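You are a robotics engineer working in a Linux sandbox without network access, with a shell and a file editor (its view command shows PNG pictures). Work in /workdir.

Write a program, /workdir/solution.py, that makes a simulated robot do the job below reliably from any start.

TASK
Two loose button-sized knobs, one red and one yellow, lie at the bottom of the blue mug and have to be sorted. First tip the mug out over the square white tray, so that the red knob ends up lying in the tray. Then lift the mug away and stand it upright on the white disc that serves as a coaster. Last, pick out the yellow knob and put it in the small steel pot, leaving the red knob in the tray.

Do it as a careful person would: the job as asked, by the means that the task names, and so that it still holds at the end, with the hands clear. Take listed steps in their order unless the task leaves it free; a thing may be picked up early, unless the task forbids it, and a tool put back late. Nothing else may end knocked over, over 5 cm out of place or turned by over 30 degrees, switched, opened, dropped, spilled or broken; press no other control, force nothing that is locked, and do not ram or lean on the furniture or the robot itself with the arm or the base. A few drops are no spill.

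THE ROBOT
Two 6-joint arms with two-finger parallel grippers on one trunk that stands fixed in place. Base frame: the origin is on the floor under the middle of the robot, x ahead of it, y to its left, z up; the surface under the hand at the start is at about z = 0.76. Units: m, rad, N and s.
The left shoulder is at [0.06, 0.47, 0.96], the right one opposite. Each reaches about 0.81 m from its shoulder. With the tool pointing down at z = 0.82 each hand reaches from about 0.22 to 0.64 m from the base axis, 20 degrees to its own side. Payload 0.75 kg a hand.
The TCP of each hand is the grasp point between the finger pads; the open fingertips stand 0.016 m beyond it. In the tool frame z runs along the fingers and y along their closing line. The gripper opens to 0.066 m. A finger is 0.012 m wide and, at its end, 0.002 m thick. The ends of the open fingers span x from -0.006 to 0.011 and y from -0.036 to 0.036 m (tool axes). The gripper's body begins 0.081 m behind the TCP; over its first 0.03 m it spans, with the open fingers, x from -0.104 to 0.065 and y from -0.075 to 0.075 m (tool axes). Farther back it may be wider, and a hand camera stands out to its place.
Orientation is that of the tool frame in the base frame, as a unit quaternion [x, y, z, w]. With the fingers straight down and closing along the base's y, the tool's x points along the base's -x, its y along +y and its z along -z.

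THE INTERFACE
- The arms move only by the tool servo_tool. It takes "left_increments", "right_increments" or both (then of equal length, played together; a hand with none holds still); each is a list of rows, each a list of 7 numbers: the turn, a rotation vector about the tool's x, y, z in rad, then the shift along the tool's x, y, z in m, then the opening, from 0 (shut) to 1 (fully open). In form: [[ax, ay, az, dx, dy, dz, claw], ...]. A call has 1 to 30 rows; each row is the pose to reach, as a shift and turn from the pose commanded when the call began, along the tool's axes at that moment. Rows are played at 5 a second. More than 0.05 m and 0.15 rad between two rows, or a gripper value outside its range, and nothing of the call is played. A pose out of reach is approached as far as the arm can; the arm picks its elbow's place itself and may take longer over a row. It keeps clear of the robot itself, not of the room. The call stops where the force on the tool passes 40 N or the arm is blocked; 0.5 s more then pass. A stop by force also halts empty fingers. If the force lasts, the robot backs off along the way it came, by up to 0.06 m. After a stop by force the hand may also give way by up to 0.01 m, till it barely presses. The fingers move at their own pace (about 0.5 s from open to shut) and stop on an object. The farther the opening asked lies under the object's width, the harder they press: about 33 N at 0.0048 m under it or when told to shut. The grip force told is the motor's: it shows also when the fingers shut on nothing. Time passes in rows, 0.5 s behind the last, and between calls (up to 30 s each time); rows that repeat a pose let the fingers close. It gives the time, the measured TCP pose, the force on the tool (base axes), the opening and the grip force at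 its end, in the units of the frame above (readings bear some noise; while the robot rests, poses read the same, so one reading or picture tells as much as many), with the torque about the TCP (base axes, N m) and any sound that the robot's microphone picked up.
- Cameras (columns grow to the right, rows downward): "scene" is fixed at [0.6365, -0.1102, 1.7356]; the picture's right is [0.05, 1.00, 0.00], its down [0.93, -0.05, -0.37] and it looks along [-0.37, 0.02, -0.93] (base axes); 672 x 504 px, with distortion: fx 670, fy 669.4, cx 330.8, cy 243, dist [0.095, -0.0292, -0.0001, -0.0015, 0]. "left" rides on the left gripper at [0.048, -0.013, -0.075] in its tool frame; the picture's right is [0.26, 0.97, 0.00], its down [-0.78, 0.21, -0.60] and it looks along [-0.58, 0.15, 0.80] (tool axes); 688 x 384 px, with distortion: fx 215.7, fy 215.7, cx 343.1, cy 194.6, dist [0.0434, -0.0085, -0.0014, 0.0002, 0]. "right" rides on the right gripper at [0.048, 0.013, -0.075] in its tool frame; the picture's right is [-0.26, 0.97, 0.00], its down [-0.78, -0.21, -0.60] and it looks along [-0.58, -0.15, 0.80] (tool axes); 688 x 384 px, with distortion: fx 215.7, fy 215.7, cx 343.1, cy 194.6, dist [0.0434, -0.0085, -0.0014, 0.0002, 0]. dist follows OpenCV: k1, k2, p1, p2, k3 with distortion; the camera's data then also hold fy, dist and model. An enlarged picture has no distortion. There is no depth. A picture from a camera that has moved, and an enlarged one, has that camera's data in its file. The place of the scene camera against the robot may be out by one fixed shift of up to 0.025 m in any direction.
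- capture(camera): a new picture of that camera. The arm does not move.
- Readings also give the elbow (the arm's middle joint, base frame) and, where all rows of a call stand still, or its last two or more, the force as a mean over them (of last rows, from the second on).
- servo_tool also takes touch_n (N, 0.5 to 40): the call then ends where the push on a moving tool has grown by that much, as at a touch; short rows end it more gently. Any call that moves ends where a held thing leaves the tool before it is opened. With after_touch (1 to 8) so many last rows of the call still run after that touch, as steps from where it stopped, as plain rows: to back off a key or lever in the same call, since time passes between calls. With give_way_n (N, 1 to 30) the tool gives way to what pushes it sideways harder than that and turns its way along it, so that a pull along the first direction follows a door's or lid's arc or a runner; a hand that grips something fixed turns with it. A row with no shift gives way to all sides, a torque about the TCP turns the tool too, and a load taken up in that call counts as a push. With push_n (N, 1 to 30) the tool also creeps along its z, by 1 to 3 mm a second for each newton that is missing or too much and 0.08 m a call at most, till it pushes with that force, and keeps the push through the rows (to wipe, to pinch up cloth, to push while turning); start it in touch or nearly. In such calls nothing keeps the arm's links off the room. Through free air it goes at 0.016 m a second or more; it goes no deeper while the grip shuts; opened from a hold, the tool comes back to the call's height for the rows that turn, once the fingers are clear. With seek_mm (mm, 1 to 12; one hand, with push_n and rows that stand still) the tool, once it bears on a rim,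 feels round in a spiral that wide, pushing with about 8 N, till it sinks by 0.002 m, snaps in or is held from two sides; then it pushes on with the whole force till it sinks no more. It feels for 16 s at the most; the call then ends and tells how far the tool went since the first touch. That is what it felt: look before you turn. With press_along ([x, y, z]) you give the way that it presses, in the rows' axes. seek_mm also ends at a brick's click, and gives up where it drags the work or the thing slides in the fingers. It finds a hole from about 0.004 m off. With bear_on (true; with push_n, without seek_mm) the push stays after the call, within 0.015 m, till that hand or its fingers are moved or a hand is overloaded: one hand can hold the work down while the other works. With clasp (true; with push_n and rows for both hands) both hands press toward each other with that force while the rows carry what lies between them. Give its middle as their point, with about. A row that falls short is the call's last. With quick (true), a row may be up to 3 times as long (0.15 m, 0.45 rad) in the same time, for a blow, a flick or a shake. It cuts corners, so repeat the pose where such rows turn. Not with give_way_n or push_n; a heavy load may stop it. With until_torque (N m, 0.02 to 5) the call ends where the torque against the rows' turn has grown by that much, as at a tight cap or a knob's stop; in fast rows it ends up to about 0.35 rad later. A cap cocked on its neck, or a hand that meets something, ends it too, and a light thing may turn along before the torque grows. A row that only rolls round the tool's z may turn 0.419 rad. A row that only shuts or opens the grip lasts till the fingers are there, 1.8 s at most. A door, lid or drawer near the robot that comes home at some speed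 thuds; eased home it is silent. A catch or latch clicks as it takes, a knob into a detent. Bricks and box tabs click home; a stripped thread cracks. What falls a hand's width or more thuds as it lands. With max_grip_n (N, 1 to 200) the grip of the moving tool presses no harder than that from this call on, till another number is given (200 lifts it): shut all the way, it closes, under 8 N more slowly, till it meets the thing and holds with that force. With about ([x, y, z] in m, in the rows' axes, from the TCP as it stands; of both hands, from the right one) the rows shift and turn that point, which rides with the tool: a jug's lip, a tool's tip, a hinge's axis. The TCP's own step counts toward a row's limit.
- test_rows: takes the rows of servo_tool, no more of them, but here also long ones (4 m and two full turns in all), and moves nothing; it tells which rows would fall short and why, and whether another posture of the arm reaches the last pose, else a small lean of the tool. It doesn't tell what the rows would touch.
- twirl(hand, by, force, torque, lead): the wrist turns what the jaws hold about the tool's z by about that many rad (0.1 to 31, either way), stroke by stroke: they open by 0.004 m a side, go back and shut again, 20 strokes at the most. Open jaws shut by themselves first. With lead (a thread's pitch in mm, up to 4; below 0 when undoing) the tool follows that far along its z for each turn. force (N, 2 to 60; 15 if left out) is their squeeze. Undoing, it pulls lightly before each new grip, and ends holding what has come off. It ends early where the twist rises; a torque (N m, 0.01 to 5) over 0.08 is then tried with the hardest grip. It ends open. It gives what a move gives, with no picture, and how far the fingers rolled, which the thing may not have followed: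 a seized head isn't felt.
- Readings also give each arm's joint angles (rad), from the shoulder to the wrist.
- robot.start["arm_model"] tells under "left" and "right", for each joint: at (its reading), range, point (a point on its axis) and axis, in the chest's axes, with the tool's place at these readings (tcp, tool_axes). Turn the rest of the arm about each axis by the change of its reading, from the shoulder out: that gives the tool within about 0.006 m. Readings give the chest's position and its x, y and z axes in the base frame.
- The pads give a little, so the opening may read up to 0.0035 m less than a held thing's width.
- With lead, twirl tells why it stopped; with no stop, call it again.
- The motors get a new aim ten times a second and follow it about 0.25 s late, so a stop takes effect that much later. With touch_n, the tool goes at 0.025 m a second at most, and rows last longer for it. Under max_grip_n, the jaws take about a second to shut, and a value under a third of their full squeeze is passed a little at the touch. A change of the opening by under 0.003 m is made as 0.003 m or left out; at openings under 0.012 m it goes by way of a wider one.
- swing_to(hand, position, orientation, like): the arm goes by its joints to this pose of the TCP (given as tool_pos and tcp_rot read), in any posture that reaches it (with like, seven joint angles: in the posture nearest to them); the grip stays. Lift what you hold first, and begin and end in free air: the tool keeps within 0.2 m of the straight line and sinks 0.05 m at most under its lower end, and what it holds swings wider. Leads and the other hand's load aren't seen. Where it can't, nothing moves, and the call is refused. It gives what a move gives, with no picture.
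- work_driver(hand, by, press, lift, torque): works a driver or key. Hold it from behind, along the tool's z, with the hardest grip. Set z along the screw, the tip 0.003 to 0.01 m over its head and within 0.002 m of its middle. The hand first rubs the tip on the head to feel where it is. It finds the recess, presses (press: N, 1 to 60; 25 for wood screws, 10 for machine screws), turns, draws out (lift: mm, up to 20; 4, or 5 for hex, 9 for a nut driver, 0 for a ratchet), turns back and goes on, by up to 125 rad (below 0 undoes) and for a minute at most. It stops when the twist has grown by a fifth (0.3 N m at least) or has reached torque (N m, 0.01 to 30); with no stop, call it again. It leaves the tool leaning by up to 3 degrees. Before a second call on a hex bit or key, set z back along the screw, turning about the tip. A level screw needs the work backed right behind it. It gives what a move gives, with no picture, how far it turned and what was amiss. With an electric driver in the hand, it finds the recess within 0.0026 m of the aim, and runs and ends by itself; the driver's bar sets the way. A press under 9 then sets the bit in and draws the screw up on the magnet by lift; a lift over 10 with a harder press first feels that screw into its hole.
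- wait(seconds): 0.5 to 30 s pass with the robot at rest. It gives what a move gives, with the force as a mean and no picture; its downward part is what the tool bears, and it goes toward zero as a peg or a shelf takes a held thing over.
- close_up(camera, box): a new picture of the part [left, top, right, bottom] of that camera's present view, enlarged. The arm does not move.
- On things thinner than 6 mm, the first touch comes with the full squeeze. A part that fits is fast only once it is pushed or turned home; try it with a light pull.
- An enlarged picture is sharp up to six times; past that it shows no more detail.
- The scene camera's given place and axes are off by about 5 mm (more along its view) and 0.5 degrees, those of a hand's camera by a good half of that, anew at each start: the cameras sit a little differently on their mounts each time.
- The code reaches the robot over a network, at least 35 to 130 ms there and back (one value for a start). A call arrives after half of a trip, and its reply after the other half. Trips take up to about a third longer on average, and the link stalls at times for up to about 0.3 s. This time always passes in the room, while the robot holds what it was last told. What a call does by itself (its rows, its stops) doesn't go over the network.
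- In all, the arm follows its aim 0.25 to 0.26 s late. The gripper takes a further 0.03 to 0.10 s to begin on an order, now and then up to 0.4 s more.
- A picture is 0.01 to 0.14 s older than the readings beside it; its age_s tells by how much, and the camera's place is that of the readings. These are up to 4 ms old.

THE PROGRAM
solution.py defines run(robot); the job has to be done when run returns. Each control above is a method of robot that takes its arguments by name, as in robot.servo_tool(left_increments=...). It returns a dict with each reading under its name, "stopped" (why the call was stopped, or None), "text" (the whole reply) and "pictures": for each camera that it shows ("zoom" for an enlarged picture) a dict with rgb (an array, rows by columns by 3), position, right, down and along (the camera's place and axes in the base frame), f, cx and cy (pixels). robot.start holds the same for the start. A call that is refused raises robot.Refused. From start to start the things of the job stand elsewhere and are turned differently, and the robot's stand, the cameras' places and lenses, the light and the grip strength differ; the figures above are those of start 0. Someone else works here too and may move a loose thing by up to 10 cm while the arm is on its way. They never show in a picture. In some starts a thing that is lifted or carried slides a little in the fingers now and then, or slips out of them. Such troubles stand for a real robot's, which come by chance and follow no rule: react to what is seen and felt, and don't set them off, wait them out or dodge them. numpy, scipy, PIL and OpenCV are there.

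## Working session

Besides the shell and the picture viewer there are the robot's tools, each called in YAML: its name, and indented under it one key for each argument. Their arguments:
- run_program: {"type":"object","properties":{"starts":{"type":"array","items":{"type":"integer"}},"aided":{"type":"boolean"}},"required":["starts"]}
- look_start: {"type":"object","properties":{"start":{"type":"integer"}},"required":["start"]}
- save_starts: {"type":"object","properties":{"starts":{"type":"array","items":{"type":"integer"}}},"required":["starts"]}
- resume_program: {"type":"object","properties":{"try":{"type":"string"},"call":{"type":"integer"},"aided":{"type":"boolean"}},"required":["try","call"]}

Start 0 reads:
time: 0.0
left_tool_pos: [0.2859, 0.0506, 1.0778]
left_tcp_rot: [0.001, 1.0, 0.006, -0.004]
left_force: [-0.4, 1.8, -0.2]
left_wrist_torque: [-0.01, 0.01, 0.0]
left_width: 0.0661
left_grasp_force: 0.0
left_joint angles: [1.077, 0.471, 0.0, 0.838, 0.002, 1.845, 1.075]
left_elbow: [0.15, 0.3029, 1.1999]
right_tool_pos: [0.3308, -0.3081, 1.0882]
right_tcp_rot: [-0.001, 1.0, -0.001, -0.004]
right_force: [0.4, -1.1, 0.2]
right_wrist_torque: [0.01, 0.04, 0.0]
right_width: 0.0661
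right_grasp_force: 0.0
right_joint angles: [0.538, -0.136, 0.0, 1.632, 0.003, 1.655, 0.536]
right_elbow: [0.0748, -0.4609, 1.265]
chest position: [0.0, 0.0001, 0.9601]
chest axes: [[1.0, -0.0002, 0.0], [0.0002, 1.0, 0.0], [0.0, 0.0, 1.0]]
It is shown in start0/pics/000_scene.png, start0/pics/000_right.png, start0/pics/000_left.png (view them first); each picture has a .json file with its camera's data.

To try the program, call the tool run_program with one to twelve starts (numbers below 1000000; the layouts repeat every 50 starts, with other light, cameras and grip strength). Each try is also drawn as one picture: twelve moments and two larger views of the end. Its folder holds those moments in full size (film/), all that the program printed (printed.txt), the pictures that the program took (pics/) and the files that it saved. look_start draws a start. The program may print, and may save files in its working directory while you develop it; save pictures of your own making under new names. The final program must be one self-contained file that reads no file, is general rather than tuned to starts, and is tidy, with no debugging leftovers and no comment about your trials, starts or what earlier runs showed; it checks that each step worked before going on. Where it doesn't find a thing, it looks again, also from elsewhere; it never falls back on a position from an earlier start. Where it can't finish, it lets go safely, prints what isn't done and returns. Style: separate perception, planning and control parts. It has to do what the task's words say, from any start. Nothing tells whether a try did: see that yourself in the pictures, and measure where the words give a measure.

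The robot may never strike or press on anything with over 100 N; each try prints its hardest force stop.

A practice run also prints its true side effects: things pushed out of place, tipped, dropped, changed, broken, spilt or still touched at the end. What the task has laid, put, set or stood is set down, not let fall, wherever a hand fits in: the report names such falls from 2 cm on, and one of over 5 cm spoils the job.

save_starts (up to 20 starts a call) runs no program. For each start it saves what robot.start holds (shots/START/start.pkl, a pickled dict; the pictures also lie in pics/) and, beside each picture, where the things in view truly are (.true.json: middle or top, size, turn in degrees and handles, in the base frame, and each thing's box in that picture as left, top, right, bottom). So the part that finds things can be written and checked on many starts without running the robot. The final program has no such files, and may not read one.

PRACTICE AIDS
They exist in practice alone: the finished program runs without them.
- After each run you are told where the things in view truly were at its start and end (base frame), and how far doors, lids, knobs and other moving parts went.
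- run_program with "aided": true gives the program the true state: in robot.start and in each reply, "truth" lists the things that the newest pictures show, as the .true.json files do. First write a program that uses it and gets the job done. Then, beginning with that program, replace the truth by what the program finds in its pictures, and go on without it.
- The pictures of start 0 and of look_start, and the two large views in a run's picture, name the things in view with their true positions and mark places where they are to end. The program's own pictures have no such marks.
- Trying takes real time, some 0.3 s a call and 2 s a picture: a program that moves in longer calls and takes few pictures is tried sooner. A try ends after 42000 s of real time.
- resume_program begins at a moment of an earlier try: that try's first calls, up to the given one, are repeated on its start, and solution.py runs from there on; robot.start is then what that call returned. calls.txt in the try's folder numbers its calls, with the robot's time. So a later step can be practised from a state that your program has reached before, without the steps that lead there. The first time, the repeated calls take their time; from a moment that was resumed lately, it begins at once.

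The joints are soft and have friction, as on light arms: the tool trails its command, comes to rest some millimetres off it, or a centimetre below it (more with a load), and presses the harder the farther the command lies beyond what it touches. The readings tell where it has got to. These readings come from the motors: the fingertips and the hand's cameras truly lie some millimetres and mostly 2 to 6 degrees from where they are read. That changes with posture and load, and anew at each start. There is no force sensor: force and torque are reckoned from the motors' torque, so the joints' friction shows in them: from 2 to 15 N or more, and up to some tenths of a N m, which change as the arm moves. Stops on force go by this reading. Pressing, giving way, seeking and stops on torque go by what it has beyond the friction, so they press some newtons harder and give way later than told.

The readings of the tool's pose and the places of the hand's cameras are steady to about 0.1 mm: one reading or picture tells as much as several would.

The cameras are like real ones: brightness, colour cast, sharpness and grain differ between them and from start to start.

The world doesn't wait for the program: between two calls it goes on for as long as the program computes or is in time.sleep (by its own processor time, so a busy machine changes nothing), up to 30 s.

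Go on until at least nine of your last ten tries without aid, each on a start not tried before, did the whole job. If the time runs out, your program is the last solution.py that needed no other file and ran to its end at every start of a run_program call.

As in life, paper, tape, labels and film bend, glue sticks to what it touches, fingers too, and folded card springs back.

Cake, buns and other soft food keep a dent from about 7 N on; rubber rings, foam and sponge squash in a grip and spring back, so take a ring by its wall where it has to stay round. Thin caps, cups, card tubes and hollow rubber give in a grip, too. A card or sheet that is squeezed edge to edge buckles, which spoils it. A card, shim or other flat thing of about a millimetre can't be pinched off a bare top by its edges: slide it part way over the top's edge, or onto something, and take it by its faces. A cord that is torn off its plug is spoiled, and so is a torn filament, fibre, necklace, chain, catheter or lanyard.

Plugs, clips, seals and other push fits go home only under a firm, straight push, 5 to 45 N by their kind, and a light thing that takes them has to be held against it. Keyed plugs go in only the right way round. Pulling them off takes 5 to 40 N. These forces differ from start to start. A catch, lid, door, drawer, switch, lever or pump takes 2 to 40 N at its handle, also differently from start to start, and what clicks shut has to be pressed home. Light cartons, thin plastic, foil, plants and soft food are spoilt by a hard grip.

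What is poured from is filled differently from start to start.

```bash
cd /workdir; ls -laR . | head -50; cat start0/pics/*.json; python3 -c "import cv2, scipy, numpy, sys; print(cv2.__version__, scipy.__version__, numpy.__version__, sys.version)"; nproc; free -g
```

```text
.:
total 16
drwxr-xr-x  4 agent agent 4096 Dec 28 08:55 .
drwxr-xr-x 22 root  root  4096 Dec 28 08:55 ..
drwxr-xr-x  2 agent agent 4096 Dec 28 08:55 pics
drwxr-xr-x  3 agent agent 4096 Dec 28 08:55 start0

./pics:
total 8
drwxr-xr-x 2 agent agent 4096 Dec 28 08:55 .
drwxr-xr-x 4 agent agent 4096 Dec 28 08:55 ..

./start0:
total 12
drwxr-xr-x 3 agent agent 4096 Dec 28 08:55 .
drwxr-xr-x 4 agent agent 4096 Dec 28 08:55 ..
drwxr-xr-x 2 agent agent 4096 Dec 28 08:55 pics

./start0/pics:
total 1244
drwxr-xr-x 2 agent agent   4096 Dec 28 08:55 .
drwxr-xr-x 3 agent agent   4096 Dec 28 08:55 ..
-rw-r--r-- 1 agent agent    276 Jan  1  1970 000_left.json
-rw-r--r-- 1 agent agent 393052 Jan  1  1970 000_left.png
-rw-r--r-- 1 agent agent    278 Jan  1  1970 000_right.json
-rw-r--r-- 1 agent agent 341309 Jan  1  1970 000_right.png
-rw-r--r-- 1 agent agent    275 Jan  1  1970 000_scene.json
-rw-r--r-- 1 agent agent 513959 Jan  1  1970 000_scene.png
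{"position": [0.2391, 0.0369, 1.1518], "right": [-0.255, 0.9669, 0.0111], "down": [0.7798, 0.1989, 0.5936], "along": [0.5717, 0.1599, -0.8046], "f": 215.7, "cx": 343.1, "cy": 194.6, "fy": 215.7, "dist": [0.0434, -0.0085, -0.0014, 0.0002, 0], "model": "radial", "age_s": 0.048}{"position": [0.2829, -0.2957, 1.1636], "right": [0.2547, 0.967, -0.0059], "down": [0.7808, -0.202, 0.5911], "along": [0.5705, -0.1552, -0.8065], "f": 215.7, "cx": 343.1, "cy": 194.6, "fy": 215.7, "dist": [0.0434, -0.0085, -0.0014, 0.0002, 0], "model": "radial", "age_s": 0.036}{"position": [0.6365, -0.1102, 1.7356], "right": [0.0533, 0.9986, 0.0], "down": [0.9259, -0.0494, -0.3745], "along": [-0.3739, 0.02, -0.9272], "f": 670.0, "cx": 330.8, "cy": 243.0, "fy": 669.4, "dist": [0.095, -0.0292, -0.0001, -0.0015, 0], "model": "radial", "age_s": 0.038}4.12.0 1.16.1 2.3.5 3.13.15 (main, Aug  5 2026, 12:25:43) [GCC 15.3.0]
2
               total        used        free      shared  buff/cache   available
Mem:               3           0           3           0           0           3
Swap:              0           0           0
```

View /workdir/start0/pics/000_scene.png

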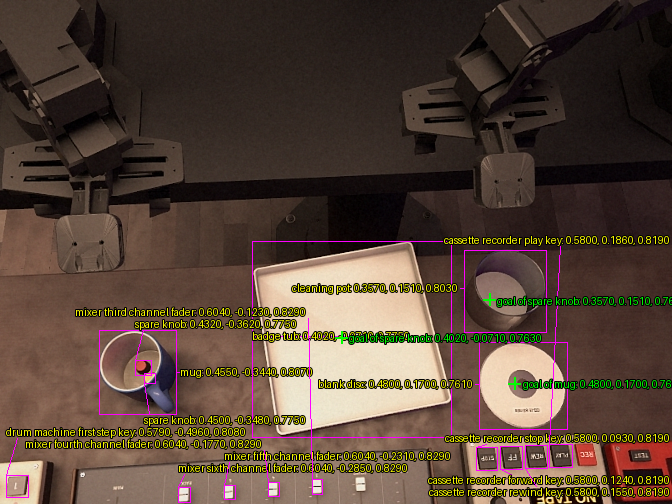

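View /workdir/start0/pics/000_right.png

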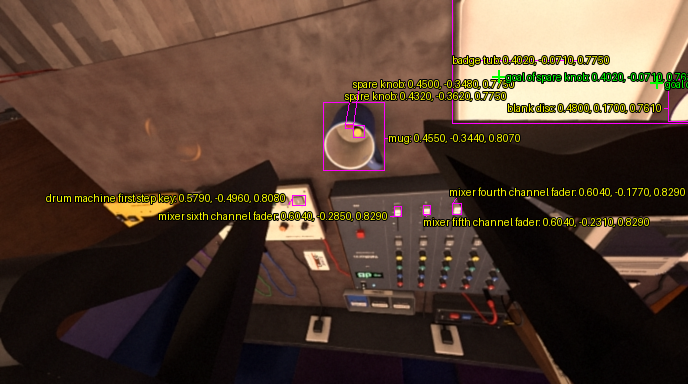

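View /workdir/start0/pics/000_left.png

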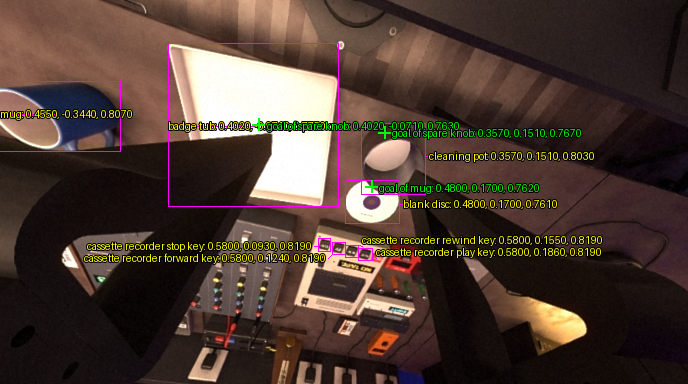

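save_starts:
  starts: [0,1,2,3,4,5,6,7,8,9,10,11,12,13,14,15,16,17,18,19]

```text
shots/0: start.pkl, pics/000_scene.true.json, pics/000_right.true.json, pics/000_left.true.json
shots/1: start.pkl, pics/000_scene.true.json, pics/000_right.true.json, pics/000_left.true.json
shots/2: start.pkl, pics/000_scene.true.json, pics/000_right.true.json, pics/000_left.true.json
shots/3: start.pkl, pics/000_scene.true.json, pics/000_right.true.json, pics/000_left.true.json
shots/4: start.pkl, pics/000_scene.true.json, pics/000_right.true.json, pics/000_left.true.json
shots/5: start.pkl, pics/000_scene.true.json, pics/000_right.true.json, pics/000_left.true.json
shots/6: start.pkl, pics/000_scene.true.json, pics/000_right.true.json, pics/000_left.true.json
shots/7: start.pkl, pics/000_scene.true.json, pics/000_right.true.json, pics/000_left.true.json
shots/8: start.pkl, pics/000_scene.true.json, pics/000_right.true.json, pics/000_left.true.json
shots/9: start.pkl, pics/000_scene.true.json, pics/000_right.true.json, pics/000_left.true.json
shots/10: start.pkl, pics/000_scene.true.json, pics/000_right.true.json, pics/000_left.true.json
shots/11: start.pkl, pics/000_scene.true.json, pics/000_right.true.json, pics/000_left.true.json
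shots/12: start.pkl, pics/000_scene.true.json, pics/000_right.true.json, pics/000_left.true.json
shots/13: start.pkl, pics/000_scene.true.json, pics/000_right.true.json, pics/000_left.true.json
shots/14: start.pkl, pics/000_scene.true.json, pics/000_right.true.json, pics/000_left.true.json
shots/15: start.pkl, pics/000_scene.true.json, pics/000_right.true.json, pics/000_left.true.json
shots/16: start.pkl, pics/000_scene.true.json, pics/000_right.true.json, pics/000_left.true.json
shots/17: start.pkl, pics/000_scene.true.json, pics/000_right.true.json, pics/000_left.true.json
shots/18: start.pkl, pics/000_scene.true.json, pics/000_right.true.json, pics/000_left.true.json
shots/19: start.pkl, pics/000_scene.true.json, pics/000_right.true.json, pics/000_left.true.json
```

```bash
cd /workdir; ls -R shots/0; cat shots/0/pics/000_scene.true.json; python3 -c "
import pickle
s=pickle.load(open('shots/0/start.pkl','rb'))
for k,v in s.items():
    if k=='pictures':
        for c,p in v.items(): print(c,{a:(b if a!='rgb' else b.shape) for a,b in p.items()})
    else: print(repr(k),':',v)
"
```

```text
shots/0:
pics
start.pkl

shots/0/pics:
000_left.json
000_left.png
000_left.true.json
000_right.json
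000_right.png
000_right.true.json
000_scene.json
000_scene.png
000_scene.true.json
{"time_s": 0.0, "things": [{"name": "mug", "centre": [0.455, -0.344, 0.807], "size": [0.116, 0.078, 0.095], "yaw": 37.0, "tilt": 0, "foot_top_z": [0.76, 0.855], "handles": [[0.498, -0.312, 0.815]], "box": [99, 330, 176, 414]}, {"name": "badge tub", "centre": [0.402, -0.071, 0.775], "size": [0.24, 0.24, 0.03], "yaw": -82.0, "tilt": 0, "foot_top_z": [0.76, 0.79], "box": [252, 241, 451, 437]}, {"name": "spare knob", "centre": [0.432, -0.362, 0.775], "size": [0.02, 0.02, 0.016], "yaw": 37.0, "tilt": 0, "foot_top_z": [0.767, 0.783], "box": [135, 360, 151, 375]}, {"name": "badge tub", "top": [0.402, -0.071, 0.763], "size": [0.228, 0.228], "yaw": -82.0}, {"name": "blank disc", "centre": [0.48, 0.17, 0.761], "size": [0.12, 0.12, 0.001], "yaw": -90.0, "tilt": 0, "foot_top_z": [0.76, 0.761], "box": [479, 342, 567, 429]}, {"name": "spare knob", "centre": [0.45, -0.348, 0.775], "size": [0.02, 0.02, 0.016], "yaw": 37.0, "tilt": 0, "foot_top_z": [0.767, 0.783], "box": [144, 373, 155, 383]}, {"name": "cleaning pot", "centre": [0.357, 0.151, 0.803], "size": [0.096, 0.094, 0.085], "yaw": -101.0, "tilt": 0, "foot_top_z": [0.76, 0.845], "box": [464, 250, 546, 332]}, {"name": "mixer sixth channel fader", "centre": [0.604, -0.285, 0.829], "handles": [[0.604, -0.285, 0.831]], "moves": "slides", "axis": [1.0, 0.0, 0.0], "now": 0.0, "shut_open": [0.0, 0.066], "box": [178, 487, 190, 502]}, {"name": "mixer fifth channel fader", "centre": [0.604, -0.231, 0.829], "handles": [[0.604, -0.231, 0.831]], "moves": "slides", "axis": [1.0, 0.0, 0.0], "now": 0.0, "shut_open": [0.0, 0.066], "box": [224, 485, 235, 499]}, {"name": "mixer fourth channel fader", "centre": [0.604, -0.177, 0.829], "handles": [[0.604, -0.177, 0.831]],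 "moves": "slides", "axis": [1.0, 0.0, 0.0], "now": 0.0, "shut_open": [0.0, 0.066], "box": [268, 482, 279, 496]}, {"name": "cassette recorder stop key", "centre": [0.58, 0.093, 0.819], "handles": [[0.58, 0.093, 0.823]], "moves": "slides", "axis": [0.0, 0.0, -1.0], "now": -0.0, "shut_open": [0.0, 0.003], "box": [476, 447, 497, 470]}, {"name": "cassette recorder forward key", "centre": [0.58, 0.124, 0.819], "handles": [[0.58, 0.124, 0.823]], "moves": "slides", "axis": [0.0, 0.0, -1.0], "now": -0.0, "shut_open": [0.0, 0.003], "box": [500, 446, 522, 469]}, {"name": "drum machine first step key", "centre": [0.579, -0.496, 0.808], "handles": [[0.579, -0.496, 0.812]], "moves": "slides", "axis": [0.0, 0.0, -1.0], "now": -0.0, "shut_open": [0.0, 0.003], "box": [6, 475, 28, 497]}, {"name": "cassette recorder rewind key", "centre": [0.58, 0.155, 0.819], "handles": [[0.58, 0.155, 0.823]], "moves": "slides", "axis": [0.0, 0.0, -1.0], "now": -0.0, "shut_open": [0.0, 0.003], "box": [525, 445, 547, 468]}, {"name": "mixer third channel fader", "centre": [0.604, -0.123, 0.829], "handles": [[0.604, -0.123, 0.831]], "moves": "slides", "axis": [1.0, 0.0, 0.0], "now": 0.0, "shut_open": [0.0, 0.066], "box": [312, 479, 322, 494]}, {"name": "cassette recorder play key", "centre": [0.58, 0.186, 0.819], "handles": [[0.58, 0.186, 0.823]], "moves": "slides", "axis": [0.0, 0.0, -1.0], "now": -0.0, "shut_open": [0.0, 0.003], "box": [549, 444, 572, 467]}]}'stopped' : None
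'text' : time: 0.0
left_tool_pos: [0.2859, 0.0506, 1.0778]
left_tcp_rot: [0.001, 1.0, 0.006, -0.004]
left_force: [-0.4, 1.8, -0.2]
left_wrist_torque: [-0.01, 0.01, 0.0]
left_width: 0.0661
left_grasp_force: 0.0
left_joint angles: [1.077, 0.471, 0.0, 0.838, 0.002, 1.845, 1.075]
left_elbow: [0.15, 0.3029, 1.1999]
right_tool_pos: [0.3308, -0.3081, 1.0882]
right_tcp_rot: [-0.001, 1.0, -0.001, -0.004]
right_force: [0.4, -1.1, 0.2]
right_wrist_torque: [0.01, 0.04, 0.0]
right_width: 0.0661
right_grasp_force: 0.0
right_joint angles: [0.538, -0.136, 0.0, 1.632, 0.003, 1.655, 0.536]
right_elbow: [0.0748, -0.4609, 1.265]
chest position: [0.0, 0.0001, 0.9601]
chest axes: [[1.0, -0.0002, 0.0], [0.0002, 1.0, 0.0], [0.0, 0.0, 1.0]]
'time' : 0.0
'left_tool_pos' : [0.2859, 0.0506, 1.0778]
'left_tcp_rot' : [0.001, 1.0, 0.006, -0.004]
'left_force' : [-0.4, 1.8, -0.2]
'left_wrist_torque' : [-0.01, 0.01, 0.0]
'left_width' : 0.0661
'left_grasp_force' : 0.0
'left_joint angles' : [1.077, 0.471, 0.0, 0.838, 0.002, 1.845, 1.075]
'left_elbow' : [0.15, 0.3029, 1.1999]
'right_tool_pos' : [0.3308, -0.3081, 1.0882]
'right_tcp_rot' : [-0.001, 1.0, -0.001, -0.004]
'right_force' : [0.4, -1.1, 0.2]
'right_wrist_torque' : [0.01, 0.04, 0.0]
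'right_width' : 0.0661
'right_grasp_force' : 0.0
'right_joint angles' : [0.538, -0.136, 0.0, 1.632, 0.003, 1.655, 0.536]
'right_elbow' : [0.0748, -0.4609, 1.265]
'chest position' : [0.0, 0.0001, 0.9601]
'chest axes' : [[1.0, -0.0002, 0.0], [0.0002, 1.0, 0.0], [0.0, 0.0, 1.0]]
scene {'position': array([ 0.6365, -0.1102,  1.7356]), 'right': array([0.0533, 0.9986, 0.    ]), 'down': array([ 0.9259, -0.0494, -0.3745]), 'along': array([-0.3739,  0.02  , -0.9272]), 'f': 670.0, 'cx': 330.8, 'cy': 243.0, 'fy': 669.4, 'dist': array([ 0.095 , -0.0292, -0.0001, -0.0015,  0.    ]), 'model': 'radial', 'age_s': 0.038, 'rgb': (504, 672, 3)}
right {'position': array([ 0.2829, -0.2957,  1.1636]), 'right': array([ 0.2547,  0.967 , -0.0059]), 'down': array([ 0.7808, -0.202 ,  0.5911]), 'along': array([ 0.5705, -0.1552, -0.8065]), 'f': 215.7, 'cx': 343.1, 'cy': 194.6, 'fy': 215.7, 'dist': array([ 0.0434, -0.0085, -0.0014,  0.0002,  0.    ]), 'model': 'radial', 'age_s': 0.036, 'rgb': (384, 688, 3)}
left {'position': array([0.2391, 0.0369, 1.1518]), 'right': array([-0.255 ,  0.9669,  0.0111]), 'down': array([0.7798, 0.1989, 0.5936]), 'along': array([ 0.5717,  0.1599, -0.8046]), 'f': 215.7, 'cx': 343.1, 'cy': 194.6, 'fy': 215.7, 'dist': array([ 0.0434, -0.0085, -0.0014,  0.0002,  0.    ]), 'model': 'radial', 'age_s': 0.048, 'rgb': (384, 688, 3)}
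'arm_model' : {'left': {'at': [1.07652, 0.47176, 0.0, 0.83828, 0.00105, 1.84499, 1.0753], 'range': [[-3.05433, 3.05433], [-1.81514, 1.22173], [0.0, 0.0], [0.03491, 3.10669], [-3.05433, 3.05433], [-1.8326, 2.19911], [-3.05433, 3.05433]], 'point': [[0.06, 0.47, -0.0481], [0.06, 0.47, 0.0], [0.06, 0.47, 0.0], [0.1498, 0.3033, 0.2402], [0.2415, 0.1332, 0.2917], [0.2873, 0.0481, 0.3175], [0.2866, 0.0493, 0.2128]], 'axis': [[0.0, 0.0, -1.0], [0.8803, 0.4743, 0.0], [0.0, 0.0, 0.0], [0.8803, 0.4743, 0.0], [-0.4583, 0.8506, -0.2578], [0.8805, 0.4741, -0.0011], [0.0074, -0.0114, 0.9999]], 'slides': [False, False, False, False, False, False, False], 'tcp': [0.2859, 0.0504, 0.1178], 'tool_axes': [[-1.0, 0.0008, 0.0066], [0.0008, 0.9999, 0.0114], [-0.0066, 0.0114, -0.9999]]}, 'right': {'at': [0.53739, -0.13666, 0.0, 1.63206, 0.00279, 1.6551, 0.53547], 'range': [[-3.05433, 3.05433], [-1.81514, 1.22173], [0.0, 0.0], [0.03491, 3.10669], [-3.05433, 3.05433], [-1.8326, 2.19911], [-3.05433, 3.05433]], 'point': [[0.06, -0.47, -0.048], [0.06, -0.47, 0.0], [0.06, -0.47, 0.0], [0.0755, -0.4607, 0.3053], [0.2469, -0.3586, 0.3204], [0.3325, -0.3076, 0.3279], [0.3316, -0.3078, 0.2232]], 'axis': [[0.0, 0.0, 1.0], [-0.512, 0.859, 0.0], [0.0, 0.0, 0.0], [-0.512, 0.859, 0.0], [0.8566, 0.5105, 0.0754], [-0.5121, 0.8589, 0.0027], [-0.0089, -0.0021, -1.0]], 'slides': [False, False, False, False, False, False, False], 'tcp': [0.3308, -0.308, 0.1282], 'tool_axes': [[-1.0, -0.0015, 0.0081], [-0.0015, 1.0, -0.0021], [-0.0081, -0.0021, -1.0]]}}
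```

```bash
cd /workdir; cat > summ.py <<'E'
import json,sys,pickle,glob,os
import numpy as np
for s in sorted(int(x) for x in os.listdir('shots')):
    d={}
    for c in ('scene','left','right'):
        t=json.load(open(f'shots/{s}/pics/000_{c}.true.json'))
        for th in t['things']:
            if 'moves' in th: continue
            if 'centre' not in th: continue
            d[(th['name'],tuple(th['centre']))]=th
    st=pickle.load(open(f'shots/{s}/start.pkl','rb'))
    print('==',s,st['left_tool_pos'],st['right_tool_pos'],st['chest position'],np.round(st['pictures']['scene']['position'],3),st['pictures']['scene']['f'])
    for k in sorted(d):
        th=d[k]
        print('   ',th['name'],th['centre'],th['size'],th['yaw'],th['tilt'],th['foot_top_z'],th.get('handles',''))
E
python3 summ.py
python3 -c "
from PIL import Image
for k in range(2):
    im=Image.new('RGB',(672*3,504*3))
    for i in range(9):
        im.paste(Image.open(f'shots/{k*9+i}/pics/000_scene.png'),(672*(i%3),504*(i//3)))
    im.save(f'/tmp/m{k}.png')
"
```

```text
== 0 [0.2859, 0.0506, 1.0778] [0.3308, -0.3081, 1.0882] [0.0, 0.0001, 0.9601] [ 0.636 -0.11   1.736] 670.0
    badge tub [0.402, -0.071, 0.775] [0.24, 0.24, 0.03] -82.0 0 [0.76, 0.79] 
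    blank disc [0.48, 0.17, 0.761] [0.12, 0.12, 0.001] -90.0 0 [0.76, 0.761] 
    cleaning pot [0.357, 0.151, 0.803] [0.096, 0.094, 0.085] -101.0 0 [0.76, 0.845] 
    mug [0.455, -0.344, 0.807] [0.116, 0.078, 0.095] 37.0 0 [0.76, 0.855] [[0.498, -0.312, 0.815]]
    spare knob [0.432, -0.362, 0.775] [0.02, 0.02, 0.016] 37.0 0 [0.767, 0.783] 
    spare knob [0.45, -0.348, 0.775] [0.02, 0.02, 0.016] 37.0 0 [0.767, 0.783] 
== 1 [0.3532, 0.0294, 1.0341] [0.3339, -0.2515, 1.0739] [-0.0003, -0.0001, 0.96] [0.429 0.011 1.783] 582.8
    badge tub [0.37, -0.04, 0.775] [0.24, 0.24, 0.03] -90.0 0 [0.76, 0.79] 
    blank disc [0.43, 0.17, 0.761] [0.12, 0.12, 0.001] -90.0 0 [0.76, 0.761] 
    cleaning pot [0.303, 0.218, 0.803] [0.096, 0.094, 0.085] 17.0 0 [0.76, 0.845] 
    mug [0.402, -0.286, 0.807] [0.116, 0.078, 0.095] 97.0 0 [0.76, 0.855] [[0.395, -0.233, 0.815]]
    spare knob [0.403, -0.293, 0.775] [0.02, 0.02, 0.016] 97.0 0 [0.767, 0.783] 
    spare knob [0.405, -0.315, 0.775] [0.02, 0.02, 0.016] 97.0 0 [0.767, 0.783] 
== 2 [0.352, 0.0431, 1.0344] [0.3715, -0.3632, 1.1308] [0.0, 0.0001, 0.9599] [ 0.484 -0.059  2.158] 689.1
    badge tub [0.37, -0.09, 0.775] [0.24, 0.24, 0.03] -90.0 0 [0.76, 0.79] 
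    blank disc [0.43, 0.12, 0.761] [0.12, 0.12, 0.001] -90.0 0 [0.76, 0.761] 
    cleaning pot [0.331, 0.274, 0.803] [0.096, 0.094, 0.085] 168.0 0 [0.76, 0.845] 
    mug [0.339, -0.292, 0.807] [0.116, 0.078, 0.095] 69.0 0 [0.76, 0.855] [[0.358, -0.242, 0.815]]
    spare knob [0.328, -0.319, 0.775] [0.02, 0.02, 0.016] 69.0 0 [0.767, 0.783] 
    spare knob [0.336, -0.299, 0.775] [0.02, 0.02, 0.016] 69.0 0 [0.767, 0.783] 
== 3 [0.2893, 0.024, 1.0579] [0.2831, -0.2129, 1.1288] [-0.0001, -0.0002, 0.9602] [ 0.575 -0.004  1.77 ] 603.6
    badge tub [0.355, -0.048, 0.775] [0.24, 0.24, 0.03] 87.0 0 [0.76, 0.79] 
    blank disc [0.43, 0.241, 0.761] [0.12, 0.12, 0.001] -89.0 0 [0.76, 0.761] 
    cleaning pot [0.273, 0.147, 0.803] [0.096, 0.094, 0.085] -177.0 0 [0.76, 0.845] 
    mug [0.444, -0.315, 0.807] [0.116, 0.078, 0.095] 145.0 0 [0.76, 0.855] [[0.401, -0.284, 0.815]]
    spare knob [0.45, -0.319, 0.775] [0.02, 0.02, 0.016] 145.0 0 [0.767, 0.783] 
    spare knob [0.468, -0.331, 0.775] [0.02, 0.02, 0.016] 145.0 0 [0.767, 0.783] 
== 4 [0.2898, 0.0178, 1.0344] [0.3993, -0.3224, 1.0767] [-0.0, 0.0001, 0.9598] [0.336 0.737 1.172] 538.0
    badge tub [0.351, -0.062, 0.775] [0.24, 0.24, 0.03] -7.0 0 [0.76, 0.79] 
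    blank disc [0.427, 0.21, 0.761] [0.12, 0.12, 0.001] -90.0 0 [0.76, 0.761] 
    cleaning pot [0.301, 0.151, 0.803] [0.096, 0.094, 0.085] 86.0 0 [0.76, 0.845] 
    mug [0.367, -0.353, 0.807] [0.116, 0.078, 0.095] -4.0 0 [0.76, 0.855] [[0.42, -0.356, 0.815]]
    spare knob [0.338, -0.351, 0.775] [0.02, 0.02, 0.016] -3.0 0 [0.767, 0.783] 
    spare knob [0.36, -0.353, 0.775] [0.02, 0.02, 0.016] -3.0 0 [0.767, 0.783] 
== 5 [0.3525, 0.0358, 1.0339] [0.3864, -0.3046, 1.07] [0.0001, -0.0001, 0.9601] [ 0.047 -0.099  1.801] 559.4
    badge tub [0.377, -0.121, 0.775] [0.24, 0.24, 0.03] -3.0 0 [0.76, 0.79] 
    blank disc [0.415, 0.156, 0.761] [0.12, 0.12, 0.001] 5.0 0 [0.76, 0.761] 
    cleaning pot [0.273, 0.186, 0.803] [0.096, 0.094, 0.085] 5.0 0 [0.76, 0.845] 
    mug [0.334, -0.342, 0.807] [0.116, 0.078, 0.095] -79.0 0 [0.76, 0.855] [[0.344, -0.394, 0.815]]
    spare knob [0.328, -0.313, 0.775] [0.02, 0.02, 0.016] -79.0 0 [0.767, 0.783] 
    spare knob [0.332, -0.335, 0.775] [0.02, 0.02, 0.016] -79.0 0 [0.767, 0.783] 
== 6 [0.3525, 0.0343, 1.0338] [0.3364, -0.2482, 1.0957] [0.0, 0.0002, 0.9599] [0.485 0.041 1.809] 641.5
    badge tub [0.371, -0.072, 0.775] [0.24, 0.24, 0.03] 92.0 0 [0.76, 0.79] 
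    blank disc [0.43, 0.17, 0.761] [0.12, 0.12, 0.001] -90.0 0 [0.76, 0.761] 
    cleaning pot [0.31, 0.291, 0.803] [0.096, 0.094, 0.085] -168.0 0 [0.76, 0.845] 
    mug [0.353, -0.292, 0.807] [0.116, 0.078, 0.095] 55.0 0 [0.76, 0.855] [[0.384, -0.249, 0.815]]
    spare knob [0.337, -0.316, 0.775] [0.02, 0.02, 0.016] 55.0 0 [0.767, 0.783] 
    spare knob [0.349, -0.298, 0.775] [0.02, 0.02, 0.016] 55.0 0 [0.767, 0.783] 
== 7 [0.3486, 0.0646, 1.0346] [0.3174, -0.2727, 1.0895] [-0.0001, 0.0, 0.9599] [ 0.644 -0.167  2.117] 689.1
    badge tub [0.367, -0.096, 0.775] [0.24, 0.24, 0.03] 89.0 0 [0.76, 0.79] 
    blank disc [0.43, 0.17, 0.761] [0.12, 0.12, 0.001] -90.0 0 [0.76, 0.761] 
    cleaning pot [0.333, 0.298, 0.803] [0.096, 0.094, 0.085] 28.0 0 [0.76, 0.845] 
    mug [0.362, -0.306, 0.807] [0.116, 0.078, 0.095] -78.0 0 [0.76, 0.855] [[0.372, -0.358, 0.815]]
    spare knob [0.356, -0.277, 0.775] [0.02, 0.02, 0.016] -78.0 0 [0.767, 0.783] 
    spare knob [0.36, -0.299, 0.775] [0.02, 0.02, 0.016] -78.0 0 [0.767, 0.783] 
== 8 [0.2873, 0.0431, 1.0907] [0.355, -0.2212, 1.0603] [0.0002, 0.0, 0.96] [ 0.266 -0.154  2.142] 689.1
    badge tub [0.348, -0.047, 0.775] [0.24, 0.24, 0.03] -71.0 0 [0.76, 0.79] 
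    blank disc [0.43, 0.22, 0.761] [0.12, 0.12, 0.001] -90.0 0 [0.76, 0.761] 
    cleaning pot [0.293, 0.218, 0.803] [0.096, 0.094, 0.085] -98.0 0 [0.76, 0.845] 
    mug [0.448, -0.278, 0.807] [0.116, 0.078, 0.095] -148.0 0 [0.76, 0.855] [[0.402, -0.306, 0.815]]
    spare knob [0.454, -0.274, 0.775] [0.02, 0.02, 0.016] -148.0 0 [0.767, 0.783] 
    spare knob [0.472, -0.262, 0.775] [0.02, 0.02, 0.016] -148.0 0 [0.767, 0.783] 
== 9 [0.3419, 0.0927, 1.035] [0.2919, -0.2012, 1.1135] [-0.0002, -0.0001, 0.9599] [0.73  0.005 2.066] 689.1
    badge tub [0.359, -0.031, 0.775] [0.24, 0.24, 0.03] -2.0 0 [0.76, 0.79] 
    blank disc [0.43, 0.22, 0.761] [0.12, 0.12, 0.001] -90.0 0 [0.76, 0.761] 
    cleaning pot [0.306, 0.251, 0.803] [0.096, 0.094, 0.085] -156.0 0 [0.76, 0.845] 
    mug [0.462, -0.265, 0.807] [0.116, 0.078, 0.095] -103.0 0 [0.76, 0.855] [[0.45, -0.317, 0.815]]
    spare knob [0.463, -0.258, 0.775] [0.02, 0.02, 0.016] -103.0 0 [0.767, 0.783] 
    spare knob [0.468, -0.236, 0.775] [0.02, 0.02, 0.016] -103.0 0 [0.767, 0.783] 
== 10 [0.3516, 0.0437, 1.0345] [0.3821, -0.3152, 1.0629] [0.0, -0.0001, 0.9599] [0.234 0.059 1.847] 631.0
    badge tub [0.356, -0.048, 0.775] [0.24, 0.24, 0.03] 83.0 0 [0.76, 0.79] 
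    blank disc [0.419, 0.176, 0.761] [0.12, 0.12, 0.001] 177.0 0 [0.76, 0.761] 
    cleaning pot [0.289, 0.312, 0.803] [0.096, 0.094, 0.085] 72.0 0 [0.76, 0.845] 
    mug [0.382, -0.313, 0.807] [0.116, 0.078, 0.095] 87.0 0 [0.76, 0.855] [[0.384, -0.26, 0.815]]
    spare knob [0.38, -0.342, 0.775] [0.02, 0.02, 0.016] 87.0 0 [0.767, 0.783] 
    spare knob [0.381, -0.32, 0.775] [0.02, 0.02, 0.016] 87.0 0 [0.767, 0.783] 
== 11 [0.2864, 0.0485, 1.0698] [0.3517, -0.2265, 1.0702] [0.0001, -0.0001, 0.9599] [ 0.376 -0.208  2.207] 597.6
    badge tub [0.42, -0.04, 0.775] [0.24, 0.24, 0.03] -90.0 0 [0.76, 0.79] 
    blank disc [0.48, 0.17, 0.761] [0.12, 0.12, 0.001] -90.0 0 [0.76, 0.761] 
    cleaning pot [0.366, 0.314, 0.803] [0.096, 0.094, 0.085] -156.0 0 [0.76, 0.845] 
    mug [0.476, -0.367, 0.807] [0.116, 0.078, 0.095] 54.0 0 [0.76, 0.855] [[0.508, -0.323, 0.815]]
    spare knob [0.46, -0.39, 0.775] [0.02, 0.02, 0.016] 54.0 0 [0.767, 0.783] 
    spare knob [0.472, -0.372, 0.775] [0.02, 0.02, 0.016] 54.0 0 [0.767, 0.783] 
== 12 [0.3398, 0.1012, 1.0361] [0.3398, -0.2444, 1.0928] [-0.0, -0.0002, 0.9601] [ 0.654 -0.456  1.537] 455.6
    badge tub [0.39, -0.047, 0.775] [0.24, 0.24, 0.03] 174.0 0 [0.76, 0.79] 
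    blank disc [0.48, 0.17, 0.761] [0.12, 0.12, 0.001] -90.0 0 [0.76, 0.761] 
    cleaning pot [0.334, 0.188, 0.803] [0.096, 0.094, 0.085] -149.0 0 [0.76, 0.845] 
    mug [0.487, -0.237, 0.807] [0.116, 0.078, 0.095] -175.0 0 [0.76, 0.855] [[0.434, -0.241, 0.815]]
    spare knob [0.494, -0.236, 0.775] [0.02, 0.02, 0.016] -175.0 0 [0.767, 0.783] 
    spare knob [0.516, -0.234, 0.775] [0.02, 0.02, 0.016] -175.0 0 [0.767, 0.783] 
== 13 [0.3001, 0.1888, 1.0831] [0.2797, -0.0749, 1.0594] [0.0, -0.0, 0.9601] [0.499 0.089 1.746] 585.9
    badge tub [0.37, 0.06, 0.775] [0.24, 0.24, 0.03] -90.0 0 [0.76, 0.79] 
    blank disc [0.43, 0.27, 0.761] [0.12, 0.12, 0.001] -90.0 0 [0.76, 0.761] 
    cleaning pot [0.279, 0.389, 0.803] [0.096, 0.094, 0.085] 132.0 0 [0.76, 0.845] 
    mug [0.348, -0.168, 0.807] [0.116, 0.078, 0.095] 163.0 0 [0.76, 0.855] [[0.297, -0.152, 0.815]]
    spare knob [0.354, -0.17, 0.775] [0.02, 0.02, 0.016] 163.0 0 [0.767, 0.783] 
    spare knob [0.376, -0.176, 0.775] [0.02, 0.02, 0.016] 163.0 0 [0.767, 0.783] 
== 14 [0.3269, 0.1352, 1.0358] [0.3166, -0.1586, 1.0772] [0.0001, -0.0, 0.96] [0.537 0.095 1.699] 629.4
    badge tub [0.37, 0.01, 0.775] [0.24, 0.24, 0.03] -90.0 0 [0.76, 0.79] 
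    blank disc [0.43, 0.22, 0.761] [0.12, 0.12, 0.001] -90.0 0 [0.76, 0.761] 
    cleaning pot [0.31, 0.201, 0.803] [0.096, 0.094, 0.085] -98.0 0 [0.76, 0.845] 
    mug [0.4, -0.201, 0.807] [0.116, 0.078, 0.095] 40.0 0 [0.76, 0.855] [[0.441, -0.166, 0.815]]
    spare knob [0.378, -0.219, 0.775] [0.02, 0.02, 0.016] 40.0 0 [0.767, 0.783] 
    spare knob [0.394, -0.205, 0.775] [0.02, 0.02, 0.016] 40.0 0 [0.767, 0.783] 
== 15 [0.2845, 0.0593, 1.089] [0.3941, -0.3807, 1.0663] [-0.0, -0.0001, 0.9599] [ 0.495 -0.192  1.792] 590.0
    badge tub [0.334, -0.1, 0.775] [0.24, 0.24, 0.03] 7.0 0 [0.76, 0.79] 
    blank disc [0.43, 0.17, 0.761] [0.12, 0.12, 0.001] -90.0 0 [0.76, 0.761] 
    cleaning pot [0.306, 0.27, 0.803] [0.096, 0.094, 0.085] 106.0 0 [0.76, 0.845] 
    mug [0.389, -0.319, 0.807] [0.116, 0.078, 0.095] -1.0 0 [0.76, 0.855] [[0.442, -0.32, 0.815]]
    spare knob [0.36, -0.319, 0.775] [0.02, 0.02, 0.016] -1.0 0 [0.767, 0.783] 
    spare knob [0.382, -0.319, 0.775] [0.02, 0.02, 0.016] -1.0 0 [0.767, 0.783] 
== 16 [0.2888, 0.0314, 1.0665] [0.3809, -0.3488, 1.1098] [-0.0003, -0.0, 0.9601] [0.452 0.048 1.83 ] 515.4
    badge tub [0.372, -0.13, 0.775] [0.24, 0.24, 0.03] -7.0 0 [0.76, 0.79] 
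    blank disc [0.43, 0.12, 0.761] [0.12, 0.12, 0.001] -90.0 0 [0.76, 0.761] 
    cleaning pot [0.265, 0.217, 0.803] [0.096, 0.094, 0.085] 1.0 0 [0.76, 0.845] 
    mug [0.464, -0.349, 0.807] [0.116, 0.078, 0.095] -61.0 0 [0.76, 0.855] [[0.49, -0.396, 0.815]]
    spare knob [0.45, -0.323, 0.775] [0.02, 0.02, 0.016] -61.0 0 [0.767, 0.783] 
    spare knob [0.46, -0.343, 0.775] [0.02, 0.02, 0.016] -61.0 0 [0.767, 0.783] 
== 17 [0.3375, 0.1072, 1.0356] [0.3184, -0.155, 1.0366] [0.0001, -0.0001, 0.9599] [4.880e-01 1.000e-03 1.797e+00] 595.3
    badge tub [0.338, -0.046, 0.775] [0.24, 0.24, 0.03] -77.0 0 [0.76, 0.79] 
    blank disc [0.43, 0.27, 0.761] [0.12, 0.12, 0.001] -90.0 0 [0.76, 0.761] 
    cleaning pot [0.309, 0.312, 0.803] [0.096, 0.094, 0.085] -164.0 0 [0.76, 0.845] 
    mug [0.43, -0.279, 0.807] [0.116, 0.078, 0.095] 109.0 0 [0.76, 0.855] [[0.413, -0.228, 0.815]]
    spare knob [0.432, -0.286, 0.775] [0.02, 0.02, 0.016] 109.0 0 [0.767, 0.783] 
    spare knob [0.44, -0.306, 0.775] [0.02, 0.02, 0.016] 109.0 0 [0.767, 0.783] 
== 18 [0.2872, 0.0456, 1.0888] [0.3996, -0.2953, 1.0592] [0.0001, 0.0, 0.9601] [0.576 0.13  2.066] 689.1
    badge tub [0.37, -0.04, 0.775] [0.24, 0.24, 0.03] -90.0 0 [0.76, 0.79] 
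    blank disc [0.43, 0.17, 0.761] [0.12, 0.12, 0.001] -90.0 0 [0.76, 0.761] 
    cleaning pot [0.302, 0.155, 0.803] [0.096, 0.094, 0.085] 72.0 0 [0.76, 0.845] 
    mug [0.39, -0.281, 0.807] [0.116, 0.078, 0.095] 37.0 0 [0.76, 0.855] [[0.433, -0.249, 0.815]]
    spare knob [0.367, -0.299, 0.775] [0.02, 0.02, 0.016] 37.0 0 [0.767, 0.783] 
    spare knob [0.385, -0.286, 0.775] [0.02, 0.02, 0.016] 37.0 0 [0.767, 0.783] 
== 19 [0.3484, 0.0661, 1.0349] [0.2742, -0.2246, 1.1647] [-0.0, 0.0001, 0.96] [ 0.258 -0.881  1.258] 608.5
    badge tub [0.37, -0.04, 0.775] [0.24, 0.24, 0.03] -90.0 0 [0.76, 0.79] 
    blank disc [0.423, 0.221, 0.761] [0.12, 0.12, 0.001] 87.0 0 [0.76, 0.761] 
    cleaning pot [0.293, 0.214, 0.803] [0.096, 0.094, 0.085] 172.0 0 [0.76, 0.845] 
    mug [0.467, -0.365, 0.807] [0.116, 0.078, 0.095] -90.0 0 [0.76, 0.855] [[0.467, -0.419, 0.815]]
```

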